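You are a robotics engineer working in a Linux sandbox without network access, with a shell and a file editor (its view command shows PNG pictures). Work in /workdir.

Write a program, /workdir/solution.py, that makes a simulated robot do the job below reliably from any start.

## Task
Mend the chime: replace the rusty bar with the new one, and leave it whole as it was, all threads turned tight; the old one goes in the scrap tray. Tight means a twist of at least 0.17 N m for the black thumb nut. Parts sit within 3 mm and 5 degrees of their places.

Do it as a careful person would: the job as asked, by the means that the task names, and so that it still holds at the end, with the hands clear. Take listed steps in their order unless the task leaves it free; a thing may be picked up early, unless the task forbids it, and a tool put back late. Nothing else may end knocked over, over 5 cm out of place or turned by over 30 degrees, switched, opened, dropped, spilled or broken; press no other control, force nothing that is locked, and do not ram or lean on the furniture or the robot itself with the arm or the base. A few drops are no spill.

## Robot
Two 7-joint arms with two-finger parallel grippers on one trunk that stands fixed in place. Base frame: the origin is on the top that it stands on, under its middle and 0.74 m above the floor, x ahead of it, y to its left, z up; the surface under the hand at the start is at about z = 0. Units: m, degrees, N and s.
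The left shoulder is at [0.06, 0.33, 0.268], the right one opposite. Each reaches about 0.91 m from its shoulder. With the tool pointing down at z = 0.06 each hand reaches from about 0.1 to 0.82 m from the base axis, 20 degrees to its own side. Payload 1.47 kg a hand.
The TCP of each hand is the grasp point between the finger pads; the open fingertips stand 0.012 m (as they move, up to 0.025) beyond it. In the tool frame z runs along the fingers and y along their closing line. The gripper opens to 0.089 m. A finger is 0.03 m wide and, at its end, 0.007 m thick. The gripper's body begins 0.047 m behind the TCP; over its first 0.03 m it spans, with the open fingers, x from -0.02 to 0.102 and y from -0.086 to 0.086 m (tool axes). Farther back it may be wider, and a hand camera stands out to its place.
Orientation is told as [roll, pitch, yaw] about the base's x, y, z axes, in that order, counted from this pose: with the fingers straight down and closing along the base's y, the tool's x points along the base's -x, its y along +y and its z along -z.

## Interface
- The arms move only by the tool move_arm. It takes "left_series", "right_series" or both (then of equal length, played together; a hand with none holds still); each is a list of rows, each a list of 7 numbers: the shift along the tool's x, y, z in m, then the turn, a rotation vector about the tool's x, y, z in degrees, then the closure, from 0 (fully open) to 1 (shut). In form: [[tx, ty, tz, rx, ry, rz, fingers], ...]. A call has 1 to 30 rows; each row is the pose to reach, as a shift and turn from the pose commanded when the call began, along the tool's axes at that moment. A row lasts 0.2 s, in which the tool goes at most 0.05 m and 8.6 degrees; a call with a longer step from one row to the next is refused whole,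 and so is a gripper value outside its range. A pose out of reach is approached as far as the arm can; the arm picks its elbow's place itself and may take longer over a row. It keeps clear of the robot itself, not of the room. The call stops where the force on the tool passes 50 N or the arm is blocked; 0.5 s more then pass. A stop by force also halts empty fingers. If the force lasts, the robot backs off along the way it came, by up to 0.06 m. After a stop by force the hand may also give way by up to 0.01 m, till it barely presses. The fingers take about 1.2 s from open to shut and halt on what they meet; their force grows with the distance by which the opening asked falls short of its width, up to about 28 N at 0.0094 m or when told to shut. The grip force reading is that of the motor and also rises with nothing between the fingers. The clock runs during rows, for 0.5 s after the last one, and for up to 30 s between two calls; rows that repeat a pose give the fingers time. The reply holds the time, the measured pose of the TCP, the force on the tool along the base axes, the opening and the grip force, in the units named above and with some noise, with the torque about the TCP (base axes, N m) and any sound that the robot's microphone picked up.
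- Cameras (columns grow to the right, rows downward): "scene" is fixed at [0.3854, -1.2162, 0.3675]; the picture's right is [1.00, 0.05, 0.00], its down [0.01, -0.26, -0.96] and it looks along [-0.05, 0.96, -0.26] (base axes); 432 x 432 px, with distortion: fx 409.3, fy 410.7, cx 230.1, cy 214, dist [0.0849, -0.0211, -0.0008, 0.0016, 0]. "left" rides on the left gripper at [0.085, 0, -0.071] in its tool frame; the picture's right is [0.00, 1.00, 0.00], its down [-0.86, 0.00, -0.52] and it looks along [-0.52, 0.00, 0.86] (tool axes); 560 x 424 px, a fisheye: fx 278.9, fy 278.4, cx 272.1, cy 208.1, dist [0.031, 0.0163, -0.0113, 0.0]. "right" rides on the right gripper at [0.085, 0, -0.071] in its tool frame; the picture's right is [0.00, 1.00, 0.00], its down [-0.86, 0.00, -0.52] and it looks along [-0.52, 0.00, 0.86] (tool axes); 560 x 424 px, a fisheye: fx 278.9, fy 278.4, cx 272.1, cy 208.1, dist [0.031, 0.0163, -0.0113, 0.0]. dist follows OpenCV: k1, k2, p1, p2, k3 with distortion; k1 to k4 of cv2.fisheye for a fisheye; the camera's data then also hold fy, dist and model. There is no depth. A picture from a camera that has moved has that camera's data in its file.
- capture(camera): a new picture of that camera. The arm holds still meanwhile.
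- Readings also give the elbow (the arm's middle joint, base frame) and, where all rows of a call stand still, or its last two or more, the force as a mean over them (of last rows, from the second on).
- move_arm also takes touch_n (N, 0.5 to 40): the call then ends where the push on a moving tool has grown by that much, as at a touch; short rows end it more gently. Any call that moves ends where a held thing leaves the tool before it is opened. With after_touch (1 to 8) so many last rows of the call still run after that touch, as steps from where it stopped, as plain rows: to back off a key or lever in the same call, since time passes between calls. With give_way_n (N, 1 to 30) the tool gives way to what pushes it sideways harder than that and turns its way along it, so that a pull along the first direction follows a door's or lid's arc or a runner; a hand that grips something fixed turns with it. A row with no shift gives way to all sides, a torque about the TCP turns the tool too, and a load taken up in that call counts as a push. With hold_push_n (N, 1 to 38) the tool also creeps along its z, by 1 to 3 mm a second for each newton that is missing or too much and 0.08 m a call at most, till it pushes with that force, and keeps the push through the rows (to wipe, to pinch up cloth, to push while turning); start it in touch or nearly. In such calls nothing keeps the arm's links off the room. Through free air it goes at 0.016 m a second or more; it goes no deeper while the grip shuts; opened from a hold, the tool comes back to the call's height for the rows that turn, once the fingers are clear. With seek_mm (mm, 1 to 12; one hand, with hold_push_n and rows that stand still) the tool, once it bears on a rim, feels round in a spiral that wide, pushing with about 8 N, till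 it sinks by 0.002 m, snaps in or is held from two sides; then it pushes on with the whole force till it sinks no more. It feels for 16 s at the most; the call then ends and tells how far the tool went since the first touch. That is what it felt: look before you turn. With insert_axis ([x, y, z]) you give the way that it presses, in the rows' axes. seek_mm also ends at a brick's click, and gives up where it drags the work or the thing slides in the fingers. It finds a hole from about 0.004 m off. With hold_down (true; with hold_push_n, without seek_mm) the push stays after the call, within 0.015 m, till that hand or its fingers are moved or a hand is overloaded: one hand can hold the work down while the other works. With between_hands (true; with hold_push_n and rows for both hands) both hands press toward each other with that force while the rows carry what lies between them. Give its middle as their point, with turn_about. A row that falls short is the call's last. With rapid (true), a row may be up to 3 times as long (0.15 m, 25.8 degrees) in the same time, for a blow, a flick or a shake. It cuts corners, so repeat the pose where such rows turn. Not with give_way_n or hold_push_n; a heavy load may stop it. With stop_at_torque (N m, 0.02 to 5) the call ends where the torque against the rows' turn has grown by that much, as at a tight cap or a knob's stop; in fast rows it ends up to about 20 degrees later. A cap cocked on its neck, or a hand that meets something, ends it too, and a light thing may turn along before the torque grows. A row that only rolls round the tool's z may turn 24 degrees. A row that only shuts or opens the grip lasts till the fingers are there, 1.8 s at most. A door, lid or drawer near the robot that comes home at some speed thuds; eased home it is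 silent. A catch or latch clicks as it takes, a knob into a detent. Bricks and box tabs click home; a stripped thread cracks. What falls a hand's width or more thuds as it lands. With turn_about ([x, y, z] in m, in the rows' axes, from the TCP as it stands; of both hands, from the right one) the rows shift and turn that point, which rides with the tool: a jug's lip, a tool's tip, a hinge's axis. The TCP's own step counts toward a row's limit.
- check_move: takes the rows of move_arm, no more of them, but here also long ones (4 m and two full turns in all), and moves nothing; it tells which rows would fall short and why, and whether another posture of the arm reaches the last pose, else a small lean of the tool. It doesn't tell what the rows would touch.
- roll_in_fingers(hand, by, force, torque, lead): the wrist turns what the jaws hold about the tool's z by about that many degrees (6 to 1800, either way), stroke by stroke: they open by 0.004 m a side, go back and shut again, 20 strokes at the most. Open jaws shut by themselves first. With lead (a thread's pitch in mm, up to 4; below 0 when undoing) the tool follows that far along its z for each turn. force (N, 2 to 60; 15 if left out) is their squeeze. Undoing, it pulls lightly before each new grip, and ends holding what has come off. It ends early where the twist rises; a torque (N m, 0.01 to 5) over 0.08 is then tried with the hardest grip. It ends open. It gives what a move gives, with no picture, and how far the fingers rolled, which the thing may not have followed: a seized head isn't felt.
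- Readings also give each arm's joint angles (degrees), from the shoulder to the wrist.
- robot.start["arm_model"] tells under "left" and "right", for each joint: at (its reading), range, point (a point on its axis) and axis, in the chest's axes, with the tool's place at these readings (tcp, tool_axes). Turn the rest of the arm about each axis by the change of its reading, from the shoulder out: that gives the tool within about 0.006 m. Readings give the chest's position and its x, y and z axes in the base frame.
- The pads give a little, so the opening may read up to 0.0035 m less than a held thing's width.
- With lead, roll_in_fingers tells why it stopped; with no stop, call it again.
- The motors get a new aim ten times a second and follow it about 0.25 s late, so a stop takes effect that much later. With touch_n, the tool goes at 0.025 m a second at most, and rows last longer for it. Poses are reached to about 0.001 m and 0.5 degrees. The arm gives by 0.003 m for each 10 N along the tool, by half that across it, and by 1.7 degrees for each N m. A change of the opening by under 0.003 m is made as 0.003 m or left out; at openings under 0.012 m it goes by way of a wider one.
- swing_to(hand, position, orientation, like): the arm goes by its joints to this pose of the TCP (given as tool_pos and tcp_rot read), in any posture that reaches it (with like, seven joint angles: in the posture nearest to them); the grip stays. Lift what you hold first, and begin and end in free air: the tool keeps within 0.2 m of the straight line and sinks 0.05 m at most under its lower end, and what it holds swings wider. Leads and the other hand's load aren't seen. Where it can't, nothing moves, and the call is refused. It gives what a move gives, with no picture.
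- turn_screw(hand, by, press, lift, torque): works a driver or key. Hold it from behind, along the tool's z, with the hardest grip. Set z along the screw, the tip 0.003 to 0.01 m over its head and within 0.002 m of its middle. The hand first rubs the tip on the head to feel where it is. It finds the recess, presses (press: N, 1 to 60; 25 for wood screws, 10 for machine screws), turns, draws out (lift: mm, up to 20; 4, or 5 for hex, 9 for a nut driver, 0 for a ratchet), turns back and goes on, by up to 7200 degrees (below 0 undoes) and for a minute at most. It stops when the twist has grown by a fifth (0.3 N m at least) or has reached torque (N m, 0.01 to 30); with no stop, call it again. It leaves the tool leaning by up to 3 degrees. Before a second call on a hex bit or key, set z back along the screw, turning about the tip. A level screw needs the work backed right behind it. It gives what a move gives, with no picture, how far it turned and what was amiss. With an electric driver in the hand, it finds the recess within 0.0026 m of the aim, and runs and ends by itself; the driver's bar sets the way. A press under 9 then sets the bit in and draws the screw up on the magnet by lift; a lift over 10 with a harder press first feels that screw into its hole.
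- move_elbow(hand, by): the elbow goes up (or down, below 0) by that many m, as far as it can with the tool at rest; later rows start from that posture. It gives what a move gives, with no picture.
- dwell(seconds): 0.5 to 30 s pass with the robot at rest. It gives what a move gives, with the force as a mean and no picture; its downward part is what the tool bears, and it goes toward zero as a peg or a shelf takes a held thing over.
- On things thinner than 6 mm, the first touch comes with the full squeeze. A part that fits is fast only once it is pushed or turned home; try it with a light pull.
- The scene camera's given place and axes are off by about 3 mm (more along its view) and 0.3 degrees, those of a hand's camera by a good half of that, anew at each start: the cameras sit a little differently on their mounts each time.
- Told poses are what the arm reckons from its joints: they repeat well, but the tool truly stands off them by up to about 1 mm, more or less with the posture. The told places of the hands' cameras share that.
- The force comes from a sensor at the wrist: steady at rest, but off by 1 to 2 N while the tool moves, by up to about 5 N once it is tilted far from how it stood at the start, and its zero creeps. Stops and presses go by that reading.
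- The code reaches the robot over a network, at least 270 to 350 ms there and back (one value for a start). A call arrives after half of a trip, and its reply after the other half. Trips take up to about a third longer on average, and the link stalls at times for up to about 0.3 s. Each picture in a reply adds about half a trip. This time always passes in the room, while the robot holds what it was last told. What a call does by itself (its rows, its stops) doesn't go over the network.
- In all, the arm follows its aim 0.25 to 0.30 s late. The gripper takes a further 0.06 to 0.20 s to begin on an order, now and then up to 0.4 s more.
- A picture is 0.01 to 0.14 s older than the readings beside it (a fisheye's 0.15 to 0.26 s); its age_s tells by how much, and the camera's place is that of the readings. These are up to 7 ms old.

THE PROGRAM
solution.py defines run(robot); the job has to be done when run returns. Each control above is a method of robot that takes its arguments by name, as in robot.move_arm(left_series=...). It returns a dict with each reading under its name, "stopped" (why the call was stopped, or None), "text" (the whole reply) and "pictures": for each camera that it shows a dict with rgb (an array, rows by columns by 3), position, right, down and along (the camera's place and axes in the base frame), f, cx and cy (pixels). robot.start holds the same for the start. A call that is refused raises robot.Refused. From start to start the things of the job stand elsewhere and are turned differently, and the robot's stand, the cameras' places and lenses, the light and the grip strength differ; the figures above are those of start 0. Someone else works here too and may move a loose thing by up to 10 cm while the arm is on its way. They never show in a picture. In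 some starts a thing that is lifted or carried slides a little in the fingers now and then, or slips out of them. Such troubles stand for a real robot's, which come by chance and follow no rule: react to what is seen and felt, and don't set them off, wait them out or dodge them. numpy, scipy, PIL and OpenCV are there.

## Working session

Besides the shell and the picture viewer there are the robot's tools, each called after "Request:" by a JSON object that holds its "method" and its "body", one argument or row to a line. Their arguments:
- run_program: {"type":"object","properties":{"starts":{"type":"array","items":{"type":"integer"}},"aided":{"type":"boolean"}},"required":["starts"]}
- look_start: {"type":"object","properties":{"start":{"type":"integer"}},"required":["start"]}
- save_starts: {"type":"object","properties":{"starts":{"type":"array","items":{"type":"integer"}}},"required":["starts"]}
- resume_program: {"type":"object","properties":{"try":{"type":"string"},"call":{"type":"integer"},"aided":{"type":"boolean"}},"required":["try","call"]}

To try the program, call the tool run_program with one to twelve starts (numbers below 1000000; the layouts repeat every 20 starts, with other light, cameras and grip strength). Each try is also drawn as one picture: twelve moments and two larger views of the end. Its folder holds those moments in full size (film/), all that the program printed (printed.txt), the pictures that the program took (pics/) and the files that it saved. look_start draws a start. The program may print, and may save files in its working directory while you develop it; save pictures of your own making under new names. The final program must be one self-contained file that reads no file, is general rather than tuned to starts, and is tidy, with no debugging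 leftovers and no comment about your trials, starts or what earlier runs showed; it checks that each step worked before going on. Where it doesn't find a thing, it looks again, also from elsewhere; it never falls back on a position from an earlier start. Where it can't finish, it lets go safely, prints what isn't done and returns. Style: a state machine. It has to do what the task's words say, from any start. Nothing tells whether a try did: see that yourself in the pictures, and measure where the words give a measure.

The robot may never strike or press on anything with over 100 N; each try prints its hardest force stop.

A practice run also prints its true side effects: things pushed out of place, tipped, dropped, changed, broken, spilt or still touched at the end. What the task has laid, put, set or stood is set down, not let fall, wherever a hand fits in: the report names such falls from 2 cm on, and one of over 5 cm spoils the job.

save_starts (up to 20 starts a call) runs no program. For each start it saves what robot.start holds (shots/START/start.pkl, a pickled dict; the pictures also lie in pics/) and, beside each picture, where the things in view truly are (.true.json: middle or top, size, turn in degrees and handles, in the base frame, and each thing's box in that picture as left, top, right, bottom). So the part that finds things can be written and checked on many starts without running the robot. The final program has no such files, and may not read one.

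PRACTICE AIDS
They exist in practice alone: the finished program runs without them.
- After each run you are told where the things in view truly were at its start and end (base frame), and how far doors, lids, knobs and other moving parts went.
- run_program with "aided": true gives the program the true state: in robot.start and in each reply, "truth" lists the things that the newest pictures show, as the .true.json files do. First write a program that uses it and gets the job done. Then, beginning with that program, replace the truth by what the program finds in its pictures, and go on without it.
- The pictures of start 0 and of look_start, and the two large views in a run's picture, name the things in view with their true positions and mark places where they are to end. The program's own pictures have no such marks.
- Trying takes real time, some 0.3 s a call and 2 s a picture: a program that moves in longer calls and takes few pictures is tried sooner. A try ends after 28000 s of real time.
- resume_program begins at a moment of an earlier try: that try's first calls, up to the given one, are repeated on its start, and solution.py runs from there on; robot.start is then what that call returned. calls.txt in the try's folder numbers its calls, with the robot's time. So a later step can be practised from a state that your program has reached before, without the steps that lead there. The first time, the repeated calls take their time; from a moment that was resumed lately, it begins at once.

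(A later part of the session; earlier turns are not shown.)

```bash
cd /workdir && cat shapes.py arm.py
```

```text
# ---------------------------------------------------------------- the things of the job
# Each has its origin in the middle of its foot and its x (called u) along its length.

Thing = namedtuple("Thing", "name shape pattern grain yaws play grip", defaults=(ON_TOP, None))
# height: of the TCP over the foot; across: the hand's heading against the length;
# clear: how high the foot is carried over the chime; play: how it may shift in the fingers
Grip = namedtuple("Grip", "height length width opening across clear play")

LEDGE, SEAT, STUD_TOP, CARD_REST, TRAY_FLOOR = 0.018, 0.050, 0.061, 0.0172, 0.004
STUD_U, BAR_V, BAR_THICK = 0.0455, 0.046, 0.004
NUT_RADIUS, NUT_HEAD = 0.0125, 0.011
HALF_TURN = range(0, 180, 5)


def cover_shape(foot):
    top = foot + 0.06
    return [Part("pale", (0.1045, 0.0755), (foot, top), step=0.005),
            Part("wood", (0.02, 0.06), (top, top + 0.018), bevel=0.003),
            *(Part("shade", (0.0014, 0.05), (top + 0.0004,) * 2, (side * (0.04 + 0.009 * k), 0.0),
                   fine=True, step=0.02) for side in (-1, 1) for k in range(7))]


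def cover_pattern(foot):
    return [Patch("pale", foot + 0.06, (0.1, 0.072), hole=(0.03, 0.08)),
            Patch("wood", foot + 0.078, (0.018, 0.058)),
            Patch("pale", 0.0, (0.19, 0.13), hole=(0.15, 0.1), weight=-0.5)]


def open_chime(brass_v):
    """The chime without its cover; the parts that come off only hide what lies behind them."""
    shape = [BOARD,
             Part("pale", (0.1005, 0.0713), (LEDGE, 0.0246), bevel=0.002),
             Part("brass", (0.086, 0.014), (SEAT, SEAT + BAR_THICK), (0.0, brass_v)),
             Part(None, (0.077, 0.015), (SEAT, SEAT + BAR_THICK), (0.0, -brass_v)),
             *(Part(None, (0.083, 0.02), (0.024, 0.042), (0.0, v)) for v in (-BAR_V, BAR_V)),
             *(Part("black" if v == brass_v else None, NUT_RADIUS, (0.06, 0.07), (u, v), bevel=0.0005)
               for u in (-STUD_U, STUD_U) for v in (-BAR_V, BAR_V))]
    pattern = [Patch("brass", SEAT + BAR_THICK, (0.085, 0.013), (0.0, brass_v), weight=0.5),
               Patch("wood", LEDGE, (0.148, 0.088), hole=(0.104, 0.09)),
               Patch("wood", LEDGE, (0.17, 0.11), hole=(0.153, 0.093), weight=-1.0)]
    return Thing("chime", shape, pattern, 0.004, range(0, 360, 5))


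def bar(name, kind, opening):
    return Thing(name, [Part(kind, (0.076, 0.014), (0.0, BAR_THICK), step=0.005)],
                 [Patch(kind, BAR_THICK, (0.075, 0.013)),
                  Patch(kind, BAR_THICK, (0.09, 0.026), hole=(0.079, 0.017), weight=-1.0)],
                 0.002, range(0, 180, 4), ON_TOP,
                 Grip(0.0185, 0.152, 0.028, opening, 0, 0.078, (0.003, 0.001, 0.003, 0.01, 0.05, 0.01)))


BOARD = Part("wood", (0.15, 0.09), (0.0, LEDGE), bevel=0.003, step=0.006)
CLOSED_CHIME = Thing("chime", [BOARD, *cover_shape(LEDGE)], cover_pattern(LEDGE), 0.004, HALF_TURN)
COVER = Thing("cover", cover_shape(0.0), cover_pattern(0.0), 0.004, HALF_TURN, ON_TOP,
              Grip(0.0855, 0.1, 0.04, 0.07, 90, 0.087, (0.003, 0.003, 0.006, 0.05, 0.05, 0.05)))
OLD_BAR, NEW_BAR = bar("rusty bar", "rust", 0.037), bar("new bar", "steel", 0.046)
NUT = Thing("thumb nut",
            [Part("black", NUT_RADIUS, (0.006, 0.016), bevel=0.0005, step=0.002),
             Part("black", 0.008, (0.0, 0.007), bevel=0.0005, step=0.002),
             *(Part("shade", 0.0032, (z, z), fine=True, step=0.0013) for z in (0.0, 0.016))],
            [Patch("black", NUT_HEAD, (0.009, 0.009)),
             Patch("black", NUT_HEAD, (0.022, 0.022), hole=(0.015, 0.015), weight=-1.0)],
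            0.0015, [0], ON_TABLE, Grip(0.0265, 0.0, 0.025, 0.042, 0, 0.074, (0.0002, 0.001, 0.003, SET, SET, SET)))
TRAY = Thing("scrap tray", [Part("red", (0.1, 0.055), (0.021, 0.025), bevel=0.002)],
             [Patch("red", 0.025, (0.098, 0.053)),
              Patch("red", 0.025, (0.12, 0.075), hole=(0.104, 0.059), weight=-1.0)], 0.004, HALF_TURN)


def recognise(views, thing, around, radius, foot=0.0):
    """The best fit of a thing that stands level near a place at this height, or None."""
    fits = [(score, fit(views, thing.shape, guess, thing.play)) for view in views
            for guess, score in seek([view], thing.pattern, around, radius, foot, thing.grain, thing.yaws)]
    fits = [(score * found.share, found) for score, found in fits if found.sound]
    return max(fits, key=lambda pair: pair[0])[1] if fits else None


def nut_attitudes(level):
    """The ways in which a nut may lie whose head is where that of this level one is."""
    for tilt in (0, 180, 25, 56, 90, 135):
        for way in range(0, 360, 45) if tilt % 180 else [0]:
            axes = Rotation.from_euler("yz", [tilt, way], degrees=True).as_matrix()
            yield Pose(level.p + NUT_HEAD * (UP - axes[:, 2]), axes)


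def locate(views, thing, around, radius):
    """The best fit of a thing that lies near a place at any height and tilt, or None."""
    seeds = [seed for foot in np.arange(0.0, 0.07, 0.012)
             for seed in seek(views, thing.pattern, around, radius, foot, thing.grain, thing.yaws)]
    fits, tried = [], []
    for guess, _ in sorted(seeds, key=lambda seed: -seed[1]):
        if len(tried) < 3 and all(np.linalg.norm(guess.p - other.p) > 0.02 for other in tried):
            tried.append(guess)
            if thing is NUT:
                guesses = nut_attitudes(climb(views, thing.pattern, guess, (0.004, 0.004, 0.008, SET, SET, SET)))
                guess = max((fit(views, thing.shape, guess, ANY_WAY, (5, 3)) for guess in guesses),
                            key=lambda found: found.matched).pose
            else:
                guess = climb(views, thing.pattern, guess, (0.01, 0.006, 0.012, 0.3, 0.2, 0.1))
            fits.append(fit(views, thing.shape, guess, ANY_WAY, (3, 2) if thing is NUT else (12, 6, 3, 2)))
    return max((found for found in fits if found.sound), key=lambda found: found.matched, default=None)


# ---------------------------------------------------------------- the arms

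class Setback(Exception):
    """A step did not work out; it may be tried again."""


WIDE, SAFE_HEIGHT = 0.089, 0.33
DOWN = np.diag([1.0, -1.0, -1.0])
READ_AXES = np.diag([-1.0, 1.0, -1.0])


def hand(point, heading, lean=0.0):
    """A tool pose with the fingers down, the camera side toward heading and dipped by lean."""
    return Pose(point, Rotation.from_euler("yz", [lean, heading], degrees=True).as_matrix() @ DOWN)


def heading_and_tilt(R):
    axis = np.cross(-UP, R[:, 2])
    tilt = axis / max(np.linalg.norm(axis), 1e-9) * math.atan2(np.linalg.norm(axis), -R[2, 2])
    return bearing(Rotation.from_rotvec(-tilt).apply(R[:, 0])), tilt


def angle_of(R):
    return math.degrees(Rotation.from_matrix(R).magnitude())


class Item:
    """A loose thing and where it was last; once it is lost it may lie anywhere near, any way up."""

    def __init__(self, thing, pose):
        self.thing, self.pose = thing, pose
        self.lost, self.misses = False, 0

    @property
    def corners(self):
        return self.pose.out(corners(self.thing.shape))

    @property
    def foot(self):
        return self.corners[:, 2].min()

    @property
    def middle(self):
        return self.pose.out(self.thing.shape[0].middle)


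class Arm:
    def __init__(self, robot, name):
        self.robot, self.name = robot, name
        self.sense = 1 if name == "left" else -1
        self.shoulder = np.array([0.06, 0.33 * self.sense, 0.0])
        self.mount = np.zeros(6)  # how the camera truly sits, against its told place
        self.bias = np.zeros(3)   # from the told place of the tool to the one that the pictures go by
        self.load, self.hold = None, None  # the item in the fingers and its pose in the tool's frame
        self.closure = 0.0
        self.reply = robot.start
        self.aim = self.tool

    def read(self, key):
        return self.reply[f"{self.name}_{key}"]

    @property
    def tool(self):
        axes = Rotation.from_euler("xyz", self.read("tcp_rot"), degrees=True).as_matrix() @ READ_AXES
        return Pose(self.bias + self.read("tool_pos"), axes)

    @property
    def heading(self):
        return heading_and_tilt(self.aim.R)[0]

    @property
    def lean(self):
        return math.degrees(math.asin(-self.aim.R[2, 0]))

    def look(self):
        picture = self.robot.capture(camera=self.name)["pictures"][self.name]
        view = View(picture, self.mount, self.read("grip_width"))
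        drift = 0.3 * (view.tool.p - self.tool.p)
        self.bias, self.aim = self.bias + drift, self.aim.shifted(drift)
        return view

    def check_load(self):
        if self.load:
            item, item.pose = self.load, self.tool.then(self.hold)
            if "left the tool" in self.reply["text"] or self.read("grip_width") < 0.4 * item.thing.grip.width:
                self.load, item.lost = None, True
                raise Setback(f"the {item.thing.name} slipped from the fingers")

    def play(self, poses, closure=None, **options):
        """Runs through the poses; False where a touch or a twist ended that early."""
        self.closure = self.closure if closure is None else closure
        while poses:
            steps = [self.aim.sees(pose) for pose in poses[:30]]
            count = next((k for k, step in enumerate(steps) if angle_of(step.R) > 160), len(steps))
            rows = [[*map(float, step.p), *map(float, Rotation.from_matrix(step.R).as_rotvec(degrees=True)),
                     self.closure] for step in steps[:count]]
            self.reply = self.robot.move_arm(**{f"{self.name}_series": rows}, **options)
            goal, poses = poses[count - 1], poses[count:]
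            stopped, short = self.reply["stopped"], "out of reach" in self.reply["text"]
            self.aim = self.tool if stopped or short or "hold_push_n" in options else goal
            self.check_load()
            if stopped and options:
                return False
            miss = self.tool.sees(goal)
            if stopped or (short and (poses or np.linalg.norm(miss.p) > 0.005 or angle_of(miss.R) > 2)):
                raise Setback(f"the {self.name} arm fell short: {stopped or 'out of reach'}")
        return True

    def move(self, goal, width=None, step=0.035, rest=0, **options):
        """Goes straight to a pose, turning the way round that keeps the wrist within its range."""
        (first, first_tilt), (last, last_tilt) = heading_and_tilt(self.aim.R), heading_and_tilt(goal.R)
        swept = wrap(bearing(goal.p - self.shoulder) - bearing(self.aim.p - self.shoulder))
        wrist = self.sense * self.read("joint angles")[6] - swept
        spin = wrap(last - first + wrist) - wrist
        turn = abs(spin) + math.degrees(np.linalg.norm(last_tilt - first_tilt))
        count = max(1, math.ceil(max(np.linalg.norm(goal.p - self.aim.p) / step, turn / 7.5)))
        poses = [Pose(self.aim.p + k * (goal.p - self.aim.p),
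                      Rotation.from_rotvec(first_tilt + k * (last_tilt - first_tilt)).as_matrix()
                      @ hand(UP, first + k * spin).R) for k in np.arange(1, count + 1) / count]
        return self.play(poses + poses[-1:] * rest, None if width is None else 1 - width / WIDE, **options)

    def go(self, point, heading=None, **options):
        return self.move(hand(point, self.heading if heading is None else heading), **options)

    def shift(self, shift, **options):
        return self.move(self.aim.shifted(shift), **options)

    def rise(self, height, **options):
        if self.aim.p[2] < height - 0.002:
            self.shift(UP * (height - self.aim.p[2]), **options)

    def settle(self, goal, within=0.0006):
        """Goes to a pose and takes out the play of the joints."""
        if np.linalg.norm(goal.p - self.tool.p) > 0.004 or angle_of(self.tool.sees(goal).R) > 3:
            self.move(goal, rest=1)
        for _ in range(4):
            miss = self.tool.sees(goal)
            if span(miss.p) < within and abs(miss.p[2]) < 0.0015 and angle_of(miss.R) < 0.4:
                break
            self.move(self.aim.nudged(0.7 * np.append(miss.p, Rotation.from_matrix(miss.R).as_rotvec())), rest=1)

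    def feel(self, shift, force, step=0.0015):
        """Feels its way along a shift; True where something stops it twice at the same place."""
        goal, stop = self.aim.shifted(shift), None
        for _ in range(5):
            if self.move(goal, step=step, rest=1, touch_n=force):
                return False
            if stop is not None and abs(self.tool.p[2] - stop) < 0.001:
                break
            stop = self.tool.p[2]
        return True

    def in_reach(self, point):
        """The nearest point at this height that the hand gets to with its fingers down."""
        reach, way = math.sqrt(0.649 ** 2 - point[2] ** 2) + 0.056, (point - self.shoulder) * FLAT
        return point + way * (np.clip(span(way), 0.165, reach) / span(way) - 1)

    def raise_elbow(self):
        self.reply = self.robot.move_elbow(hand=self.name, by=0.2)
        self.aim = self.tool

    def take(self, item):
        """Notes that the shut fingers hold this item, midway between them."""
        hold = self.tool.sees(item.pose)
        self.load, self.hold = item, Pose(hold.p * [1, 0, 1], hold.R)

    def fingers(self, width):
        self.load = None
        self.play([self.aim], 1 - width / WIDE)

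    def carrying(self, pose):
        """The tool pose that brings the load to this pose."""
        return pose.then(self.hold.inverse())

    def roll(self, **options):
        """Turns a nut stroke by stroke; tells why that stopped, or None."""
        self.reply = self.robot.roll_in_fingers(hand=self.name, **options)
        self.aim = self.tool
        self.closure = 1.0 if self.read("grasp_force") > 5 else max(0.0, 1 - self.read("grip_width") / WIDE)
        return self.reply["stopped"]

    def swing(self, pose, like):
        angles = Rotation.from_matrix(pose.R @ READ_AXES).as_euler("xyz", degrees=True)
        self.reply = self.robot.swing_to(hand=self.name, position=[*map(float, pose.p - self.bias)],
                                         orientation=[*map(float, angles)], like=[*map(float, like)])
        self.aim = self.tool
```

```bash
cd /workdir && sed -n 1,420p job.py
```

```text
# ---------------------------------------------------------------- moving about the work

TRAVEL, HOVER, OVER_TABLE = 0.175, 0.04, 0.042
GATE = (0.23, -0.03, 0.0)  # in the chime's frame: the near arm comes and goes by this point
LEDGE_U = 0.125
PATIENCE = 12  # how often one state may be entered


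class Workplace:
    """What is known of the things on the table, and the skills that all steps share.

    The arm whose shoulder stands next to the chime is called near, the other far.
    Only one of them works at a time while the other keeps out of its way.
    """

    def __init__(self, robot):
        self.arms = Arm(robot, "left"), Arm(robot, "right")
        self.near = self.far = self.worker = self.parked = None
        self.chime = self.cover = self.tray = self.old_bar = self.new_bar = self.cover_spot = None
        self.side = 1       # the sign of the chime's v toward the far arm
        self.mend_v = None  # the v of the bar to be replaced
        self.loose_nuts = []
        self.fast_nuts = {(u, v) for u in (-STUD_U, STUD_U) for v in (-BAR_V, BAR_V)}

    def point(self, u, v, z):
        return self.chime.pose.out([u, v, z])

    def heading(self, angle):
        """A heading counted from the chime's outer end toward the far arm."""
        return self.chime.pose.yaw + self.side * angle

    def rest_far(self):
        rest = self.far.shoulder + 0.3 * toward(self.heading(0)) + UP * SAFE_HEIGHT
        self.travel(self.far, rest, self.heading(0), width=WIDE)

    def park_near(self):
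        """Swings the near arm's shoulder round, since it bulges toward the chime."""
        outward = bearing(self.cover_spot.pose.p - self.near.shoulder)
        pose = hand(self.near.shoulder + 0.475 * toward(outward) + UP * 0.36, outward)
        self.travel(self.near, pose.p, outward, width=WIDE)
        first = -self.near.sense * outward
        self.near.swing(pose, like=[-140, 0, first + 140, 90, 0, 90, 0])
        self.parked = pose, [first, 0, 0, 90, 0, 90, 0]

    def use(self, arm):
        if arm is not self.worker:
            if arm is self.far:
                self.park_near()
            else:
                self.rest_far()
                if self.parked:
                    self.near.swing(*self.parked)
                    self.parked = None
            self.worker = arm
        return arm

    def over_chime(self, point, radius=0.1):
        return span(point - self.chime.pose.p) < radius

    def travel(self, arm, point, heading, **options):
        """Takes the empty hand up, across and down."""
        arm.rise(TRAVEL)
        if arm is self.near:
            gate, by_gate = self.point(*GATE), self.over_chime(point) != self.over_chime(arm.aim.p)
        else:  # the far hand has room to rise and to turn round only over the middle of the chime
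            gate = self.chime.pose.p
            by_gate = (point[2] > 0.3) != (arm.aim.p[2] > 0.3) \
                or (point[2] < 0.3 and abs(wrap(heading - arm.heading)) > 90)
        if by_gate:
            arm.go(at_height(gate, arm.aim.p[2]), heading if arm is self.near else None)
            arm.go(at_height(gate, max(point[2], TRAVEL)), heading)
        arm.rise(point[2])
        if point[2] < arm.aim.p[2] - 0.002:
            arm.go(at_height(point, arm.aim.p[2]), heading, **options)
        arm.go(point, heading, rest=1, **options)

    def carry(self, arm, goal):
        """Takes the load to over a level pose, as low as the things on the way allow."""
        stops = [Pose.level(arm.load.pose.p, arm.load.pose.yaw), goal]
        inside = [self.over_chime(stop.p) for stop in stops]
        if inside[0] != inside[1]:
            gate = GATE if arm is self.near else (LEDGE_U, self.mend_v, 0.0)
            stops.insert(1, Pose.level(self.point(*gate), stops[inside[1] and arm is self.near].yaw))
        for first, last in zip(stops, stops[1:]):
            high = self.over_chime(first.p, 0.21) or self.over_chime(last.p, 0.21)
            height = arm.load.thing.grip.clear if high else OVER_TABLE
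            arm.shift(UP * (height - arm.load.foot), step=0.012, rest=1)
            self.look(arm)
            arm.move(arm.carrying(Pose(at_height(last.p, height), last.R)), step=0.02, rest=1)

    def look(self, arm):
        """Takes a picture, notes how the load sits in the fingers and masks it."""
        view = arm.look()
        if arm.load:
            thing = arm.load.thing
            found = max((fit([view], thing.shape, view.tool.then(arm.hold.shifted(UP * slide)),
                             thing.grip.play, (6, 3, 2), view.tool.R) for slide in (0.0, 0.004, 0.008)),
                        key=lambda found: found.share)
            if found.sound:
                arm.hold = view.tool.sees(found.pose)
            arm.load.pose = view.tool.then(arm.hold)
            view.mask(arm.load.corners)
        return view

    def mask_twins(self, view, item):
        """Keeps the other nuts out of the search for one."""
        if item.thing is NUT:
            for nut in self.loose_nuts:
                if nut is not item:
                    view.mask(nut.corners, margin=0)
            for u, v in self.fast_nuts:
                view.mask(self.point(u, v, SEAT + BAR_THICK) + corners(NUT.shape), margin=0)

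    def sight(self, view, item, radius=0.13):
        """Updates an item from a picture; False where it does not show."""
        thing, guess = item.thing, item.pose
        level = guess.tilt < 4
        if level:
            guess = Pose.level(guess.p * (FLAT if item in (self.chime, self.tray) else 1), guess.yaw)
        self.mask_twins(view, item)
        found = fit([view], thing.shape, guess, thing.play)
        if level and not (found.sound and found.share > 0.75):
            other = recognise([view], thing, guess.p, radius, guess.p[2])
            found = other if other and (other.share > found.share or not found.sound) else found
        if found.sound:
            item.pose = found.pose.facing(guess.yaw) if level else found.pose
        return found.sound

    def look_from(self, arm, point, heading):
        self.travel(arm, arm.in_reach(point), heading, width=WIDE)
        return self.look(arm)

    def find(self, arm, item, heading):
        """Looks for an item from over its last place, then from higher up and other sides."""
        for height, turn in ((TRAVEL, 0), (0.28, 0), (0.28, 40), (0.28, -40)):
            if item.lost:
                return self.search(arm, item)
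            if self.sight(self.look_from(arm, at_height(item.pose.p, height), heading + turn), item):
                return
            item.lost = item.thing.grip is not None
        raise Setback(f"the {item.thing.name} is not to be seen")

    def search(self, arm, item):
        """Works out how a lost item lies from pictures taken from three sides, first from afar."""
        for radius, above, beyond in ((0.2 + 0.05 * item.misses, 0.17, 0.0), (0.03, 0.08, 0.04)):
            views, height = [], max(item.corners[:, 2].max() + above, 0.115)
            for angle in (0, 45, 90) if abs(wrap(arm.heading - self.heading(0))) < 45 else (90, 45, 0):
                point = at_height(item.middle, height) + beyond * toward(self.heading(angle))
                views.append(self.look_from(arm, point, self.heading(angle)))
                self.mask_twins(views[-1], item)
            found = locate(views, item.thing, item.middle, radius)
            if not found:
                item.misses += 1
                raise Setback(f"the {item.thing.name} is not to be seen")
            item.pose = found.pose
        item.lost = item.thing is NUT and item.pose.tilt > 15

    def calibrate(self, arm, u, angles):
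        """Finds the chime and the camera's true seat from pictures at several headings."""
        views = []
        for angle in angles:
            self.travel(arm, self.point(u, 0.0, 0.19), self.heading(angle), width=WIDE)
            views.append(self.look(arm))
        self.sight(views[-1], self.chime)
        guess = Pose.level(self.chime.pose.p * FLAT, self.chime.pose.yaw)
        found = fit(views, self.chime.thing.shape, guess, ON_TABLE, calibrate=True)
        if not found.sound:
            raise Setback("the pictures of the chime do not agree")
        self.chime.pose = found.pose

    def grip_pose(self, item, heading, lean):
        """The tool pose that takes an item as it lies, heading as near to the given way as it allows.

        After a miss it is another one.
        """
        grip = item.thing.grip
        if item.thing is NUT:
            if 15 < item.pose.tilt < 165:
                heading += wrap(bearing(item.pose.R[:, 2]) - heading, 180)
            heading += self.side * (0, 0, 90, 45)[item.misses % 4]
            pose = hand(at_height(item.middle, item.foot + grip.height + lean * 0.0002), heading, lean)
            return pose.shifted(toward(heading) * lean * 0.0006)
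        item.pose = item.pose.facing(heading - self.side * grip.across)
        pose = item.pose.then(hand(UP * grip.height, self.side * grip.across))
        pose = pose.shifted(pose.R[:, 0] * grip.length * (0, 0, 0.25, -0.25, 0.4, -0.4)[item.misses % 6])
        heading, tilt = heading_and_tilt(pose.R)
        tilt *= min(1.0, 0.5 / (np.linalg.norm(tilt) + 1e-9))
        return Pose(pose.p, Rotation.from_rotvec(tilt).as_matrix() @ hand(UP, heading).R)

    def grasp(self, arm, item, heading, lean=0.0):
        """Takes hold of an item that has just been found."""
        grip, name, seen = item.thing.grip, item.thing.name, item.pose.p
        goal = self.grip_pose(item, heading, lean)
        self.travel(arm, goal.out(-UP * HOVER), bearing(goal.R[:, 0]), width=grip.opening)
        if not self.sight(self.look(arm), item) or span(item.pose.p - seen) > 0.01:
            raise Setback(f"the {name} is no longer where it was")
        goal, seen = self.grip_pose(item, heading, lean), item.pose.p
        arm.settle(Pose(goal.out(-UP * 0.75 * HOVER), goal.R), 0.001)
        if arm.feel(goal.R[:, 2] * arm.tool.into(goal.p)[2], 4, step=0.005) \
                and arm.tool.into(goal.p)[2] > 0.0075:
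            item.lost, item.misses = True, item.misses + 1
            raise Setback(f"something keeps the fingers from the {name}")
        if not self.sight(self.look(arm), item) or span(item.pose.p - seen) > 0.003:
            raise Setback(f"the {name} is no longer where it was")
        arm.fingers(0.0)
        if not 0.55 * grip.width < arm.read("grip_width") < 1.2 * grip.width:
            arm.fingers(grip.opening)
            item.lost, item.misses = True, item.misses + 1
            raise Setback(f"the fingers missed the {name}")
        if item.thing is NUT and item.pose.tilt < 15:
            item.pose = Pose.level(item.pose.p, arm.heading)
        item.misses = 0
        arm.take(item)
        self.look(arm)

    def fetch(self, arm, item, heading):
        """Finds an item, takes it and lifts it free, unless it is in the hand; False where it is fast."""
        if arm.load is not item:
            self.find(arm, item, heading)
            if item.lost:
                raise Setback(f"the {item.thing.name} has fallen over")
            self.grasp(arm, item, heading)
            if arm.feel(UP * 0.012, 7, step=0.002):
                arm.fingers(item.thing.grip.opening)
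        return arm.load is item

    def lower(self, arm, support, place, gap, within=0.0005):
        """Lines the load up over its place on a support and lowers it till it touches.

        Gives the load's pose as seen from that place.
        """
        for _ in range(6):
            goal = support.pose.then(place).shifted(UP * gap)
            miss = goal.sees(arm.load.pose)
            if span(miss.p) > 0.01:
                self.carry(arm, goal)
            elif span(miss.p) < within and abs(miss.p[2]) < 0.002 and angle_of(miss.R) < 1000 * within:
                break
            else:
                arm.settle(arm.carrying(goal.shifted(UP * max(miss.p[2], 0.0))), 0.7 * within)
                if miss.p[2] > 0.002 and arm.feel(-UP * miss.p[2], 4, step=0.004):
                    arm.shift(UP * 0.01, rest=1)
            view = self.look(arm)
            if support.thing and not self.sight(view, support) and support is self.tray:
                raise Setback("the scrap tray is no longer where it was")
        else:
            if span(miss.p) > 4 * within or miss.p[2] > 0.005:
                raise Setback(f"the {arm.load.thing.name} could not be lined up")
        arm.feel(-UP * (gap + 0.006), 2.5)
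        view = self.look(arm)
        if support.thing:
            self.sight(view, support)
        return support.pose.then(place).sees(arm.load.pose)

    def release(self, arm):
        """Lets go, rises and checks by a picture that the item has stayed."""
        item, left = arm.load, arm.load.pose
        arm.fingers(item.thing.grip.opening)
        arm.shift(UP * 0.05, step=0.015, rest=1)
        item.lost = not self.sight(self.look(arm), item) or span(item.pose.p - left.p) > 0.005
        return not item.lost


# ---------------------------------------------------------------- the state machine

class Job(Workplace):
    """Each state does one step, checks it and returns the state that follows."""

    def __init__(self, robot):
        super().__init__(robot)
        self.to_undo = [STUD_U, -STUD_U]
        self.to_fit = []
        self.to_snug = []

    def find_chime(self):
        for arm in self.arms:
            arm.rise(SAFE_HEIGHT)
        for turn in (0, 60, -60, 120, -120):
            fits = []
            for arm in self.arms:
                arm.go(arm.aim.p, bearing(arm.aim.p - arm.shoulder) + turn, rest=1)
                fits.append(recognise([arm.look()], CLOSED_CHIME, arm.aim.p, 0.55))
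            if any(fits):
                pose = min(filter(None, fits), key=lambda found: found.doubt).pose
                self.chime = Item(CLOSED_CHIME, Pose.level(pose.p * FLAT, pose.yaw).facing(bearing(pose.p)))
                self.near, self.far = sorted(self.arms, key=lambda arm: span(arm.shoulder - pose.p))
                self.side = 1 if self.chime.pose.into(self.far.shoulder)[1] > 0 else -1
                return self.survey_table
        raise Setback("the chime is not to be seen")

    def survey_table(self):
        near, views = self.use(self.near), []
        self.calibrate(near, 0.03, (80, 40, 0))
        for u, v in ((0.25, -0.03), (0.42, -0.12), (0.56, -0.1), (0.45, 0.05), (0.35, -0.22)):
            self.travel(near, near.in_reach(self.point(u, v, SAFE_HEIGHT)), self.heading(0))
            views.append(near.look())
            if len(views) >= 3:
                tray = recognise(views, TRAY, self.point(0.35, 0.0, 0.0), 0.4)
                new_bar = recognise(views, NEW_BAR, self.point(0.35, 0.0, 0.0), 0.4, CARD_REST)
                if tray and new_bar:
                    self.tray = Item(TRAY, tray.pose.facing(self.heading(0)))
                    self.new_bar = Item(NEW_BAR, new_bar.pose)
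                    self.cover_spot = Item(None, self.free_spot(views))
                    return self.loosen_cover
        raise Setback("the new bar or the scrap tray is not to be seen")

    def free_spot(self, views):
        """A place on the bare table for the cover, in easy reach and with room all round."""
        u, v = np.meshgrid(np.arange(0.0, 0.9, 0.007), np.arange(-0.5, 0.5, 0.005))
        grid = self.chime.pose.out(np.dstack([u, v, np.zeros_like(u)]))
        bare = np.max([view.likeness("green", grid) for view in views], axis=0) > 0.5
        room = 0.005 * cv2.distanceTransform(cv2.medianBlur(bare.astype(np.uint8), 3), cv2.DIST_C, 3)
        reach = np.linalg.norm(grid - self.near.shoulder, axis=2)
        merit = np.where((u > 0.3) & (reach < 0.66), np.minimum(room, 0.13) - 0.1 * np.abs(reach - 0.48), 0.0)
        if merit.max() < 0.07:
            raise Setback("there is no room to lay the cover down")
        return Pose.level(grid[np.unravel_index(merit.argmax(), merit.shape)] * FLAT, self.heading(0))

    def loosen_cover(self):
        """The near hand holds the board down while the far hand pulls the cover off its catch."""
        near, far = self.near, self.far
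        self.travel(near, self.point(0.26, -0.03 * self.side, 0.2), self.heading(0), width=0.0)
        near.raise_elbow()
        self.calibrate(far, 0.0, (40, 130, 90))
        self.cover = Item(COVER, self.chime.pose.then(Pose.level(UP * LEDGE, 0)))
        held_at = self.cover.pose.p
        near.move(hand(self.point(0.18, 0.0, 0.107), self.heading(0), lean=25))
        near.move(hand(self.point(0.139, 0.0, 0.055), self.heading(0), lean=25), rest=1)
        if not near.feel(-UP * 0.016, 3, step=0.002):
            raise Setback("the hand missed the board")
        near.shift(-UP * 0.004, rest=2)
        self.grasp(far, self.cover, self.heading(90))
        loose, start = False, far.tool.p[2]
        while not loose and span(self.cover.pose.p - held_at) < 0.008 and far.aim.p[2] < start + 0.03:
            far.shift(UP * 0.003, rest=2)
            loose = far.tool.p[2] > start + 0.006 and far.read("ft_force")[2] > -4
        far.feel(-UP * (far.tool.p[2] - start + 0.008), 2.5)
        self.release(far)
        self.rest_far()
        near.shift(UP * 0.03 + 0.01 * toward(self.heading(0)))
        near.go(self.point(0.2, 0.0, 0.19), self.heading(0), width=WIDE)
        if not loose:
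            raise Setback("the cover did not come loose")
        return self.lay_cover_aside

    def lay_cover_aside(self):
        near = self.use(self.near)
        if not self.fetch(near, self.cover, self.heading(90)):
            return self.loosen_cover
        miss = self.lower(near, self.cover_spot, Pose.level(0 * UP, 0), 0.01, within=0.003)
        if miss.p[2] > 0.005:
            raise Setback("the cover does not reach the table")
        self.release(near)
        return self.inspect_chime

    def inspect_chime(self):
        """Tells the rusty bar from the brass one."""
        far = self.use(self.far)
        for angle in (90, 50, 130):
            self.travel(far, self.point(0.0, 0.0, TRAVEL), self.heading(angle))
            view = self.look(far)
            for v in (-BAR_V, BAR_V):
                chime = Item(open_chime(brass_v=-v), self.chime.pose)
                found = recognise([view], chime.thing, chime.pose.p, 0.13)
                if found and abs(wrap(found.pose.yaw - chime.pose.yaw)) < 90:
                    old_bar = Item(OLD_BAR, found.pose.then(Pose.level([0.0, v, SEAT], 0)))
                    if self.sight(view, old_bar, 0.01):
                        self.chime.thing, self.chime.pose = chime.thing, found.pose
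                        self.old_bar, self.mend_v = old_bar, v
                        return self.undo_nut
        raise Setback("the rusty bar is not to be seen")

    def nut_on_stud(self, u, v, heading):
        """Hovers over a stud; gives the foot of the nut on it, or None where there is none."""
        far = self.use(self.far)
        if not self.over_chime(far.aim.p):
            self.find(far, self.chime, self.heading(60))
        self.travel(far, self.point(u, v, 0.115), heading, width=NUT.grip.opening)
        view, before = self.look(far), self.chime.pose.p
        if not self.sight(view, self.chime) or span(self.chime.pose.p - before) > 0.01:
            self.find(far, self.chime, self.heading(60))
            raise Setback("the chime is no longer where it was")
        guess = self.chime.pose.then(Pose.level([u, v, SEAT + BAR_THICK + 0.003], 0))
        found = fit([view], NUT.shape, guess, (0.0003, 0.0003, 0.005, SET, SET, SET), (8, 4, 2))
        return found.pose if found.sound else None

    def undo_nut(self):
        far, u = self.far, self.to_undo[0]
        foot = self.nut_on_stud(u, self.mend_v, self.heading(60))
        nut = Item(NUT, self.chime.pose.then(Pose.level([u, self.mend_v, STUD_TOP], 0)))
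        if foot:
            far.settle(hand(foot.p + UP * NUT.grip.height, self.heading(60)))
            if not any(far.roll(by=-1800, lead=-1.0) for _ in range(6)) or far.read("grasp_force") < 5:
                raise Setback("the thumb nut did not come off")
            nut.pose = Pose.level(at_height(foot.p, far.tool.p[2] - NUT.grip.height), far.heading)
            far.take(nut)
        nut.lost = not foot
        self.loose_nuts.append(nut)
        self.fast_nuts.remove((self.to_undo.pop(0), self.mend_v))
        return self.lay_nut_aside

    def nut_place(self):
        """Where on the board's ledge the nut at hand is kept."""
        return Pose.level([LEDGE_U, 0.7 * self.mend_v * (1 if len(self.loose_nuts) == 1 else -1), LEDGE], 0)

    def lay_nut_aside(self):
        nut, place = self.loose_nuts[-1], self.nut_place()
        if nut.lost:
            return self.recover_nut
        if self.far.load or np.linalg.norm(nut.pose.p - self.point(*place.p)) > 0.01:
            far = self.use(self.far)
            if not self.fetch(far, nut, self.heading(0)):
                raise Setback("the thumb nut is stuck")
            if self.lower(far, self.chime, place, 0.008, within=0.002).p[2] > 0.004:
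                raise Setback("the thumb nut does not reach the board")
            nut.pose = Pose.level(at_height(nut.pose.p, self.point(*place.p)[2]), nut.pose.yaw)
            if not self.release(far):
                raise Setback("the thumb nut did not stay on the board")
```

```bash
cd /workdir && sed -n 421,900p job.py; cat dev.py c1.py
```

```text
        return self.undo_nut if self.to_undo else self.scrap_old_bar

    def recover_nut(self):
        """Finds a fallen nut and, unless the far hand can take it as it is, moves it one step on.

        The far hand brings it off the chime to the ledge; there the near hand, which has room to
        lean, tips it over stroke by stroke until it stands on its neck.
        """
        nut, place = self.loose_nuts[-1], self.point(*self.nut_place().p)
        if not self.worker.load:
            self.search(self.worker, nut)
            u, _, z = self.chime.pose.into(nut.middle)
            reached = span(nut.middle - self.far.shoulder) < 0.7
            if reached and not nut.lost:
                return self.start_nut if self.to_fit else self.lay_nut_aside
            if reached and u < 0.105:
                self.grasp(self.use(self.far), nut, self.heading(35))
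            elif nut.lost:
                heading = bearing(nut.pose.R[:, 2]) if nut.pose.tilt < 165 else self.heading(180)
                self.grasp(self.use(self.near), nut, heading, lean=10 * (z > LEDGE))
            else:
                self.grasp(self.use(self.near), nut, self.heading(0))
        arm, heading, lean = self.worker, self.heading(0), 0
        if arm is self.near and nut.lost:
            heading, lean = self.heading(180), max(arm.lean - nut.pose.tilt, -60)
        arm.shift(UP * (NUT.grip.clear - nut.foot), step=0.012)
        arm.go(at_height(place, arm.aim.p[2]), heading, step=0.02)
        goal = hand(arm.aim.p, heading, lean)
        arm.move(goal.shifted((place - goal.then(arm.hold).out(UP * NUT_HEAD)) * FLAT), rest=1)
        if not arm.feel(UP * (place[2] + 0.01 - nut.foot), 3, step=0.005):
            arm.feel(-UP * 0.02, 2.5)
        arm.fingers(NUT.grip.opening)
        arm.shift(UP * 0.07, step=0.015)
        return self.recover_nut

    def in_tray(self, item):
        return (np.abs(self.tray.pose.into(item.corners)) < (0.1, 0.055, 0.02)).all()

    def scrap_old_bar(self):
        near, old_bar = self.use(self.near), self.old_bar
        if old_bar.lost:
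            self.search(near, old_bar)
        elif not near.load:
            self.find(near, self.tray, self.heading(0))
            self.calibrate(near, 0.03, (80, 40, 0))
        if near.load or not self.in_tray(old_bar):
            if not self.fetch(near, old_bar, self.heading(0)):
                raise Setback("the rusty bar is stuck")
            miss = self.lower(near, self.tray, Pose.level(UP * TRAY_FLOOR, 0), 0.014, within=0.004)
            if miss.p[2] > 0.012 or span(miss.p) > 0.015:
                raise Setback("the rusty bar does not reach the floor of the tray")
            old_bar.pose = Pose.level(at_height(old_bar.pose.p, TRAY_FLOOR), old_bar.pose.yaw)
            if not self.release(near) or not self.in_tray(old_bar):
                raise Setback("the rusty bar does not lie in the tray")
        return self.seat_new_bar

    def seat_new_bar(self):
        near, seat = self.use(self.near), Pose.level([0.0, self.mend_v, SEAT], 0)
        if not self.fetch(near, self.new_bar, self.heading(0)):
            raise Setback("the new bar is stuck")
        if self.lower(near, self.chime, seat, 0.016, within=0.0005).p[2] > 0.005:
            near.shift(UP * 0.008, step=0.004, rest=1)
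            raise Setback("the new bar does not go down over the studs")
        self.new_bar.pose = self.chime.pose.then(seat)
        if not self.release(near) or span(self.new_bar.pose.p - self.point(*seat.p)) > 0.0025:
            raise Setback("the new bar does not lie on its seat")
        self.to_fit = [-STUD_U, STUD_U]
        return self.start_nut

    def start_nut(self):
        """Sets a nut on its stud, gives it a third of a turn and tugs to feel that it has caught."""
        nut, u = self.loose_nuts[-1], self.to_fit[0]
        if nut.lost:
            return self.recover_nut
        far = self.use(self.far)
        if self.fetch(far, nut, self.heading(0)):
            place = Pose.level([u, self.mend_v, STUD_TOP], 60 * self.side + 60)
            self.lower(far, self.chime, place, 0.005, within=0.0005)
            far.play([far.carrying(Pose.level(nut.pose.p, nut.pose.yaw - 8 * k)) for k in range(1, 16)],
                     hold_push_n=4)
            if not far.feel(UP * 0.006, 4, step=0.0007):
                nut.misses += 1
                nut.lost = nut.misses > 2
                raise Setback("the thumb nut has not caught its thread")
            far.fingers(0.036)
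        self.loose_nuts.pop()
        self.fast_nuts.add((u, self.mend_v))
        return self.run_nut_down

    def run_nut_down(self):
        far, u = self.far, self.to_fit[0]
        foot = self.nut_on_stud(u, self.mend_v, self.heading(60))
        if not foot:
            self.fast_nuts.remove((u, self.mend_v))
            self.loose_nuts.append(Item(NUT, Pose.level(self.point(u, self.mend_v, STUD_TOP), 0)))
            self.loose_nuts[-1].lost = True
            return self.start_nut
        far.settle(hand(foot.p + UP * NUT.grip.height, self.heading(60)))
        if not any(far.roll(by=1800, lead=1.0, torque=0.25) for _ in range(5)):
            raise Setback("the thumb nut does not get tight")
        foot = self.nut_on_stud(u, self.mend_v, self.heading(60))
        if not foot or self.chime.pose.into(foot.p)[2] > SEAT + BAR_THICK + 0.002:
            raise Setback("the thumb nut is not down on the bar")
        self.to_fit.pop(0)
        self.to_snug.append((u, self.mend_v))
        if self.to_fit:
            return self.start_nut
        self.to_snug += [(-STUD_U, -self.mend_v), (STUD_U, -self.mend_v)]
        return self.snug_nut

    def snug_nut(self):
        """Turns a nut on in small steps until the wrist feels well over the twist asked for."""
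        far, (u, v), twists = self.far, self.to_snug[0], []
        foot = self.nut_on_stud(u, v, self.heading(0) + 15)
        if not foot:
            raise Setback("a thumb nut is not to be seen")
        far.settle(hand(foot.p + UP * NUT.grip.height, self.heading(0) + 15))
        far.fingers(0.0)
        while len(twists) < 4 or (np.mean(twists[-4:]) < 0.24 and len(twists) < (30 if v == self.mend_v else 9)):
            far.go(far.aim.p, far.heading - 3)
            twists.append(far.read("moment")[2])
        far.fingers(NUT.grip.opening)
        if np.mean(twists[-4:]) < 0.19:
            raise Setback("a thumb nut is not tight")
        self.to_snug.pop(0)
        return self.snug_nut if self.to_snug else self.close_cover

    def close_cover(self):
        near, seat = self.use(self.near), Pose.level(UP * LEDGE, 0)
        if not near.load and not self.cover.lost:
            self.find(near, self.chime, self.heading(90))
        if not self.fetch(near, self.cover, self.heading(90)):
            raise Setback("the cover is stuck")
        if self.lower(near, self.chime, seat, 0.014, within=0.0007).p[2] > 0.004:
            near.shift(UP * 0.01, step=0.004, rest=1)
            raise Setback("the cover does not go down on the board")
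        for push in (10, 16, 22, 28, 34):
            near.play([near.aim] * 8, hold_push_n=push)
            if "snap" in near.reply["text"]:
                break
        else:
            near.shift(UP * 0.02, step=0.004, rest=1)
            raise Setback("the cover has not snapped on")
        self.release(near)
        return self.clear_hands

    def clear_hands(self):
        self.travel(self.near, self.point(0.23, 0.0, 0.26), self.heading(0), width=WIDE)

    def back_off(self):
        """After a setback: empty hands rise and open."""
        for arm in self.arms:
            if not arm.load and arm.aim.p[2] < TRAVEL:
                arm.rise(TRAVEL, step=0.015)
                arm.fingers(WIDE)

    def give_up(self):
        """Sets down what is still held and takes the hands away."""
        for arm in self.arms:
            if arm.load:
                opening = arm.load.thing.grip.opening
                arm.feel(-UP * (arm.load.foot + 0.005), 3, step=0.003)
                arm.fingers(opening)
        self.back_off()


def run(robot):
    job = Job(robot)
    state, visits = job.find_chime, Counter()
    while state and visits[state] < PATIENCE:
        visits[state] += 1
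        try:
            state = state()
        except (Setback, robot.Refused) as trouble:
            print(f"{state.__name__}: {trouble}")
            with suppress(Setback, robot.Refused):
                job.back_off()
    if state:
        with suppress(Setback, robot.Refused):
            job.give_up()
        print(f"Not done: {state.__name__} and all that follows.")
    else:
        print("The chime is mended.")


# ================================================================ development logging (not in the final program)
import pickle, traceback, re as _re, sys as _sys
_log = open('log.txt', 'w'); _print = print
np.set_printoptions(precision=1, suppress=True, linewidth=200, floatmode='fixed')
def L(*a): _print(*a, file=_log, flush=True)
def print(*a): L('!!', *a)
DEV = dict(n=0, truth=None, job=None, calls=0, state='', drops=Counter(), budget={}, hazard=0.05, stop=None, resume=None, salt=0)
def _stack():
    f = _sys._getframe(); names = []
    while f: names.append(f.f_code.co_name); f = f.f_back
    return names
class Proxy:
    def __init__(s, r): s._r = r; s.Refused = r.Refused; s.start = r.start
    def __getattr__(s, name):
        def call(**kw):
            a = kw.get('hand') or kw.get('camera') or ('left' if 'left_series' in kw else 'right')
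            job = DEV['job']; arm = [x for x in job.arms if x.name == a][0]; key = DEV['state']; k = None
            if name == 'move_arm' and arm.load and len(kw) == 1 and 'carry' in _stack() and DEV['drops'][key] < DEV['budget'].get(key, 0):
                rows = kw[a + '_series']; k = next((k for k in range(min(26, len(rows))) if DEV['rng'].random() < DEV['hazard']), None)
            if k is not None:
                DEV['drops'][key] += 1
                s._r.move_arm(**{a + '_series': rows[:k] + [r[:6] + [1 - (arm.load.thing.grip.width + .008) / WIDE] for r in (rows[k:] + rows[-1:] * 4)[:4]]}); DEV['calls'] += 1
                r = dict(s._r.move_arm(**{a + '_series': [[0, 0, 0, 0, 0, 0, 1]]})); r['stopped'] = 'the held thing left the tool'; r['text'] += '\nINJECTED: the held thing left the tool'
            else:
                r = getattr(s._r, name)(**kw)
            DEV['calls'] += 1
            if name == 'capture':
                DEV['truth'] = r.get('truth'); DEV['n'] += 1
                tag = [n for n in _stack() if n not in ('call', 'look', 'new', '_stack', 'look_from')][0]
                pickle.dump(dict(pic=r['pictures'][a], truth=r.get('truth'), arm=a, mount=arm.mount.copy(), chime=job.chime and (job.chime.pose.p, job.chime.pose.R), read={k: v for k, v in arm.reply.items() if k not in ('pictures', 'truth', 'arm_model')}), open(f"{DEV['n']:03d}_{tag}.pkl", 'wb'))
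                return r
            ex = [_re.sub(r"; the commanded pose.*", "", l).replace('the force on the tool changed by as much as was asked', 'TOUCH')[:150] for l in r['text'].split('\n') if not l.startswith(('left_', 'right_', 'clock', 'chest')) and 'joints allow' not in l]
            o = {k: v for k, v in kw.items() if not k.endswith('series') and k not in ('hand', 'position', 'orientation', 'like')}
            p = np.array(r[a + '_tool_pos']); p = job.chime.pose.into(p) if job.chime else p
            L('  .' if not (o or ex) else '  *', DEV['calls'], a[0], r['clock'], p * 1000, 'F', r[a + '_ft_force'], 'Mz', r[a + '_moment'][2], 'w', r[a + '_grip_width'], 'J', [int(x) for x in r[a + '_joint angles']], o or '', *ex)
            return r
        return call
NAMES = {'chime': 'door chime base', 'cover': 'chime cover', 'thumb nut': 'black thumb nut'}
def err(item):
    ts = [t for t in DEV['truth'] or [] if t['name'] == NAMES.get(item.thing.name, item.thing.name) and 'centre' in t]
    if not ts: return ''
    c = item.pose.out(UP * ts[0]['size'][2] / 2)
    t = min(ts, key=lambda t: span(np.array(t['centre']) - c))
    return f"err {(c - t['centre']) * 1000} yaw {wrap(item.pose.yaw - t['yaw'], 180):.1f} truetilt {t['tilt']}"
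def where(item):
    job = DEV['job']; q = job.chime.pose.sees(item.pose) if item is not job.chime else item.pose
    return f"{item.thing.name} {q.p * 1000} yaw {q.yaw:.1f} tilt {q.tilt:.1f}" + (f" axis {bearing(q.R[:, 2]):.0f}" if q.tilt > 4 else '')
_fit = fit
def fit(*a, **k):
    r = _fit(*a, **k); DEV.setdefault('fits', []).append(round(float(r.share), 2)); return r
_locate = locate
def locate(views, thing, around, radius):
    r = _locate(views, thing, around, radius)
    pickle.dump(dict(n=DEV['n'], count=len(views), thing=thing.name, around=around, radius=radius, clear=[np.packbits(v.clear > .5) for v in views], found=r and (r.pose.p, r.pose.R)), open(f"loc_{DEV['n']:03d}.pk", 'wb'))
    L(f" #{DEV['n']} locate", thing.name, r and f"{r.matched} {r.share:.2f} {where(Item(thing, r.pose))} {err(Item(thing, r.pose))}"); return r
def _wrapm(cls, name, after):
    old = getattr(cls, name)
    def new(self, *a, **k):
        DEV['fits'] = []
        r = old(self, *a, **k); after(self, r, *a); return r
    new.__name__ = name
    setattr(cls, name, new)
_wrapm(Workplace, 'sight', lambda s, r, view, item, *a: L(f" #{DEV['n']} sight", r, DEV['fits'][:5], where(item), err(item)))
_wrapm(Workplace, 'look', lambda s, r, arm: arm.load and L(f" #{DEV['n']} held", DEV['fits'], arm.hold.p * 1000, where(arm.load), err(arm.load)))
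_wrapm(Workplace, 'calibrate', lambda s, r, arm, *a: L(f" #{DEV['n']} calibrated", arm.name, DEV['fits'][-1], arm.mount * 1000, 'bias', arm.bias * 1000, err(s.chime)))
_wrapm(Workplace, 'lower', lambda s, r, *a: L(" lowered", r.p * 1000, round(r.yaw, 1), round(r.tilt, 1)))
_wrapm(Job, 'nut_on_stud', lambda s, r, *a: L(f" #{DEV['n']} on stud", DEV['fits'][-1:], r and (where(Item(NUT, r)), err(Item(NUT, r)))))
_wrapm(Job, 'free_spot', lambda s, r, *a: L(" spot", s.chime.pose.into(r.p) * 1000, where(s.tray), err(s.tray), where(s.new_bar), err(s.new_bar)))
def _things(): return {k: v for k, v in globals().items() if isinstance(v, Thing)}
class _Dump(pickle.Pickler):
    def persistent_id(s, o):
        if isinstance(o, Proxy): return 'robot'
        if isinstance(o, Thing): return next((k for k, v in _things().items() if v is o), 'open')
        if isinstance(o, type) and o.__name__ in ('Pose', 'Item', 'Arm'): return 'class ' + o.__name__
class _Load(pickle.Unpickler):
    def persistent_load(s, k): return DEV['robot'] if k == 'robot' else open_chime(BAR_V) if k == 'open' else globals()[k.split()[-1]]
_init = Job.__init__
def _new_init(self, robot):
    DEV['job'], DEV['robot'] = self, robot
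    if DEV['resume']:
        import io, base64
        state, DEV['calls'], DEV['n'], fields = _Load(io.BytesIO(base64.b64decode(DEV['resume']))).load()
        robot.start = fields['arms'][0].reply; _init(self, robot); vars(self).update(fields); self.find_chime = getattr(self, state)
    else: _init(self, robot)
    DEV['rng'] = np.random.default_rng(int(1e4 * np.abs(self.arms[0].read('tool_pos')).sum()) + int(10 * np.abs(self.arms[1].read('joint angles')).sum()) + DEV['salt'])
    globals().get('SETUP', lambda j: None)(self)
Job.__init__ = _new_init
def _state(name):
    old = getattr(Job, name)
    def new(self):
        L('==', name, 'call', DEV['calls']); DEV['state'] = name
        if name == DEV['stop']: return None
        for a in self.arms: a.reply = {k: v for k, v in a.reply.items() if k not in ('pictures', 'truth', 'arm_model')}
        _Dump(open(f"state_{DEV['calls']:04d}.pk", 'wb')).dump((name, DEV['calls'], DEV['n'], {k: v for k, v in vars(self).items() if not callable(v)}))
        return old(self)
    new.__name__ = name
    setattr(Job, name, new)
for _n, _f in list(vars(Job).items()):
    if callable(_f) and _f.__code__.co_argcount == 1 and _f.__name__ == _n and not _n.startswith('_') and _n not in ('back_off', 'give_up', 'nut_on_stud', 'free_spot', 'nut_place', 'undone'): _state(_n)
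_run = run
def run(robot):
    try: _run(Proxy(robot))
    except Exception: L(traceback.format_exc()); _print(traceback.format_exc()[-300:])
PATIENCE = 18
def SETUP(job):
    DEV['budget'] = dict(lay_nut_aside=3, scrap_old_bar=3, seat_new_bar=3); DEV['hazard'] = 0.07; DEV['stop'] = 'start_nut'
```

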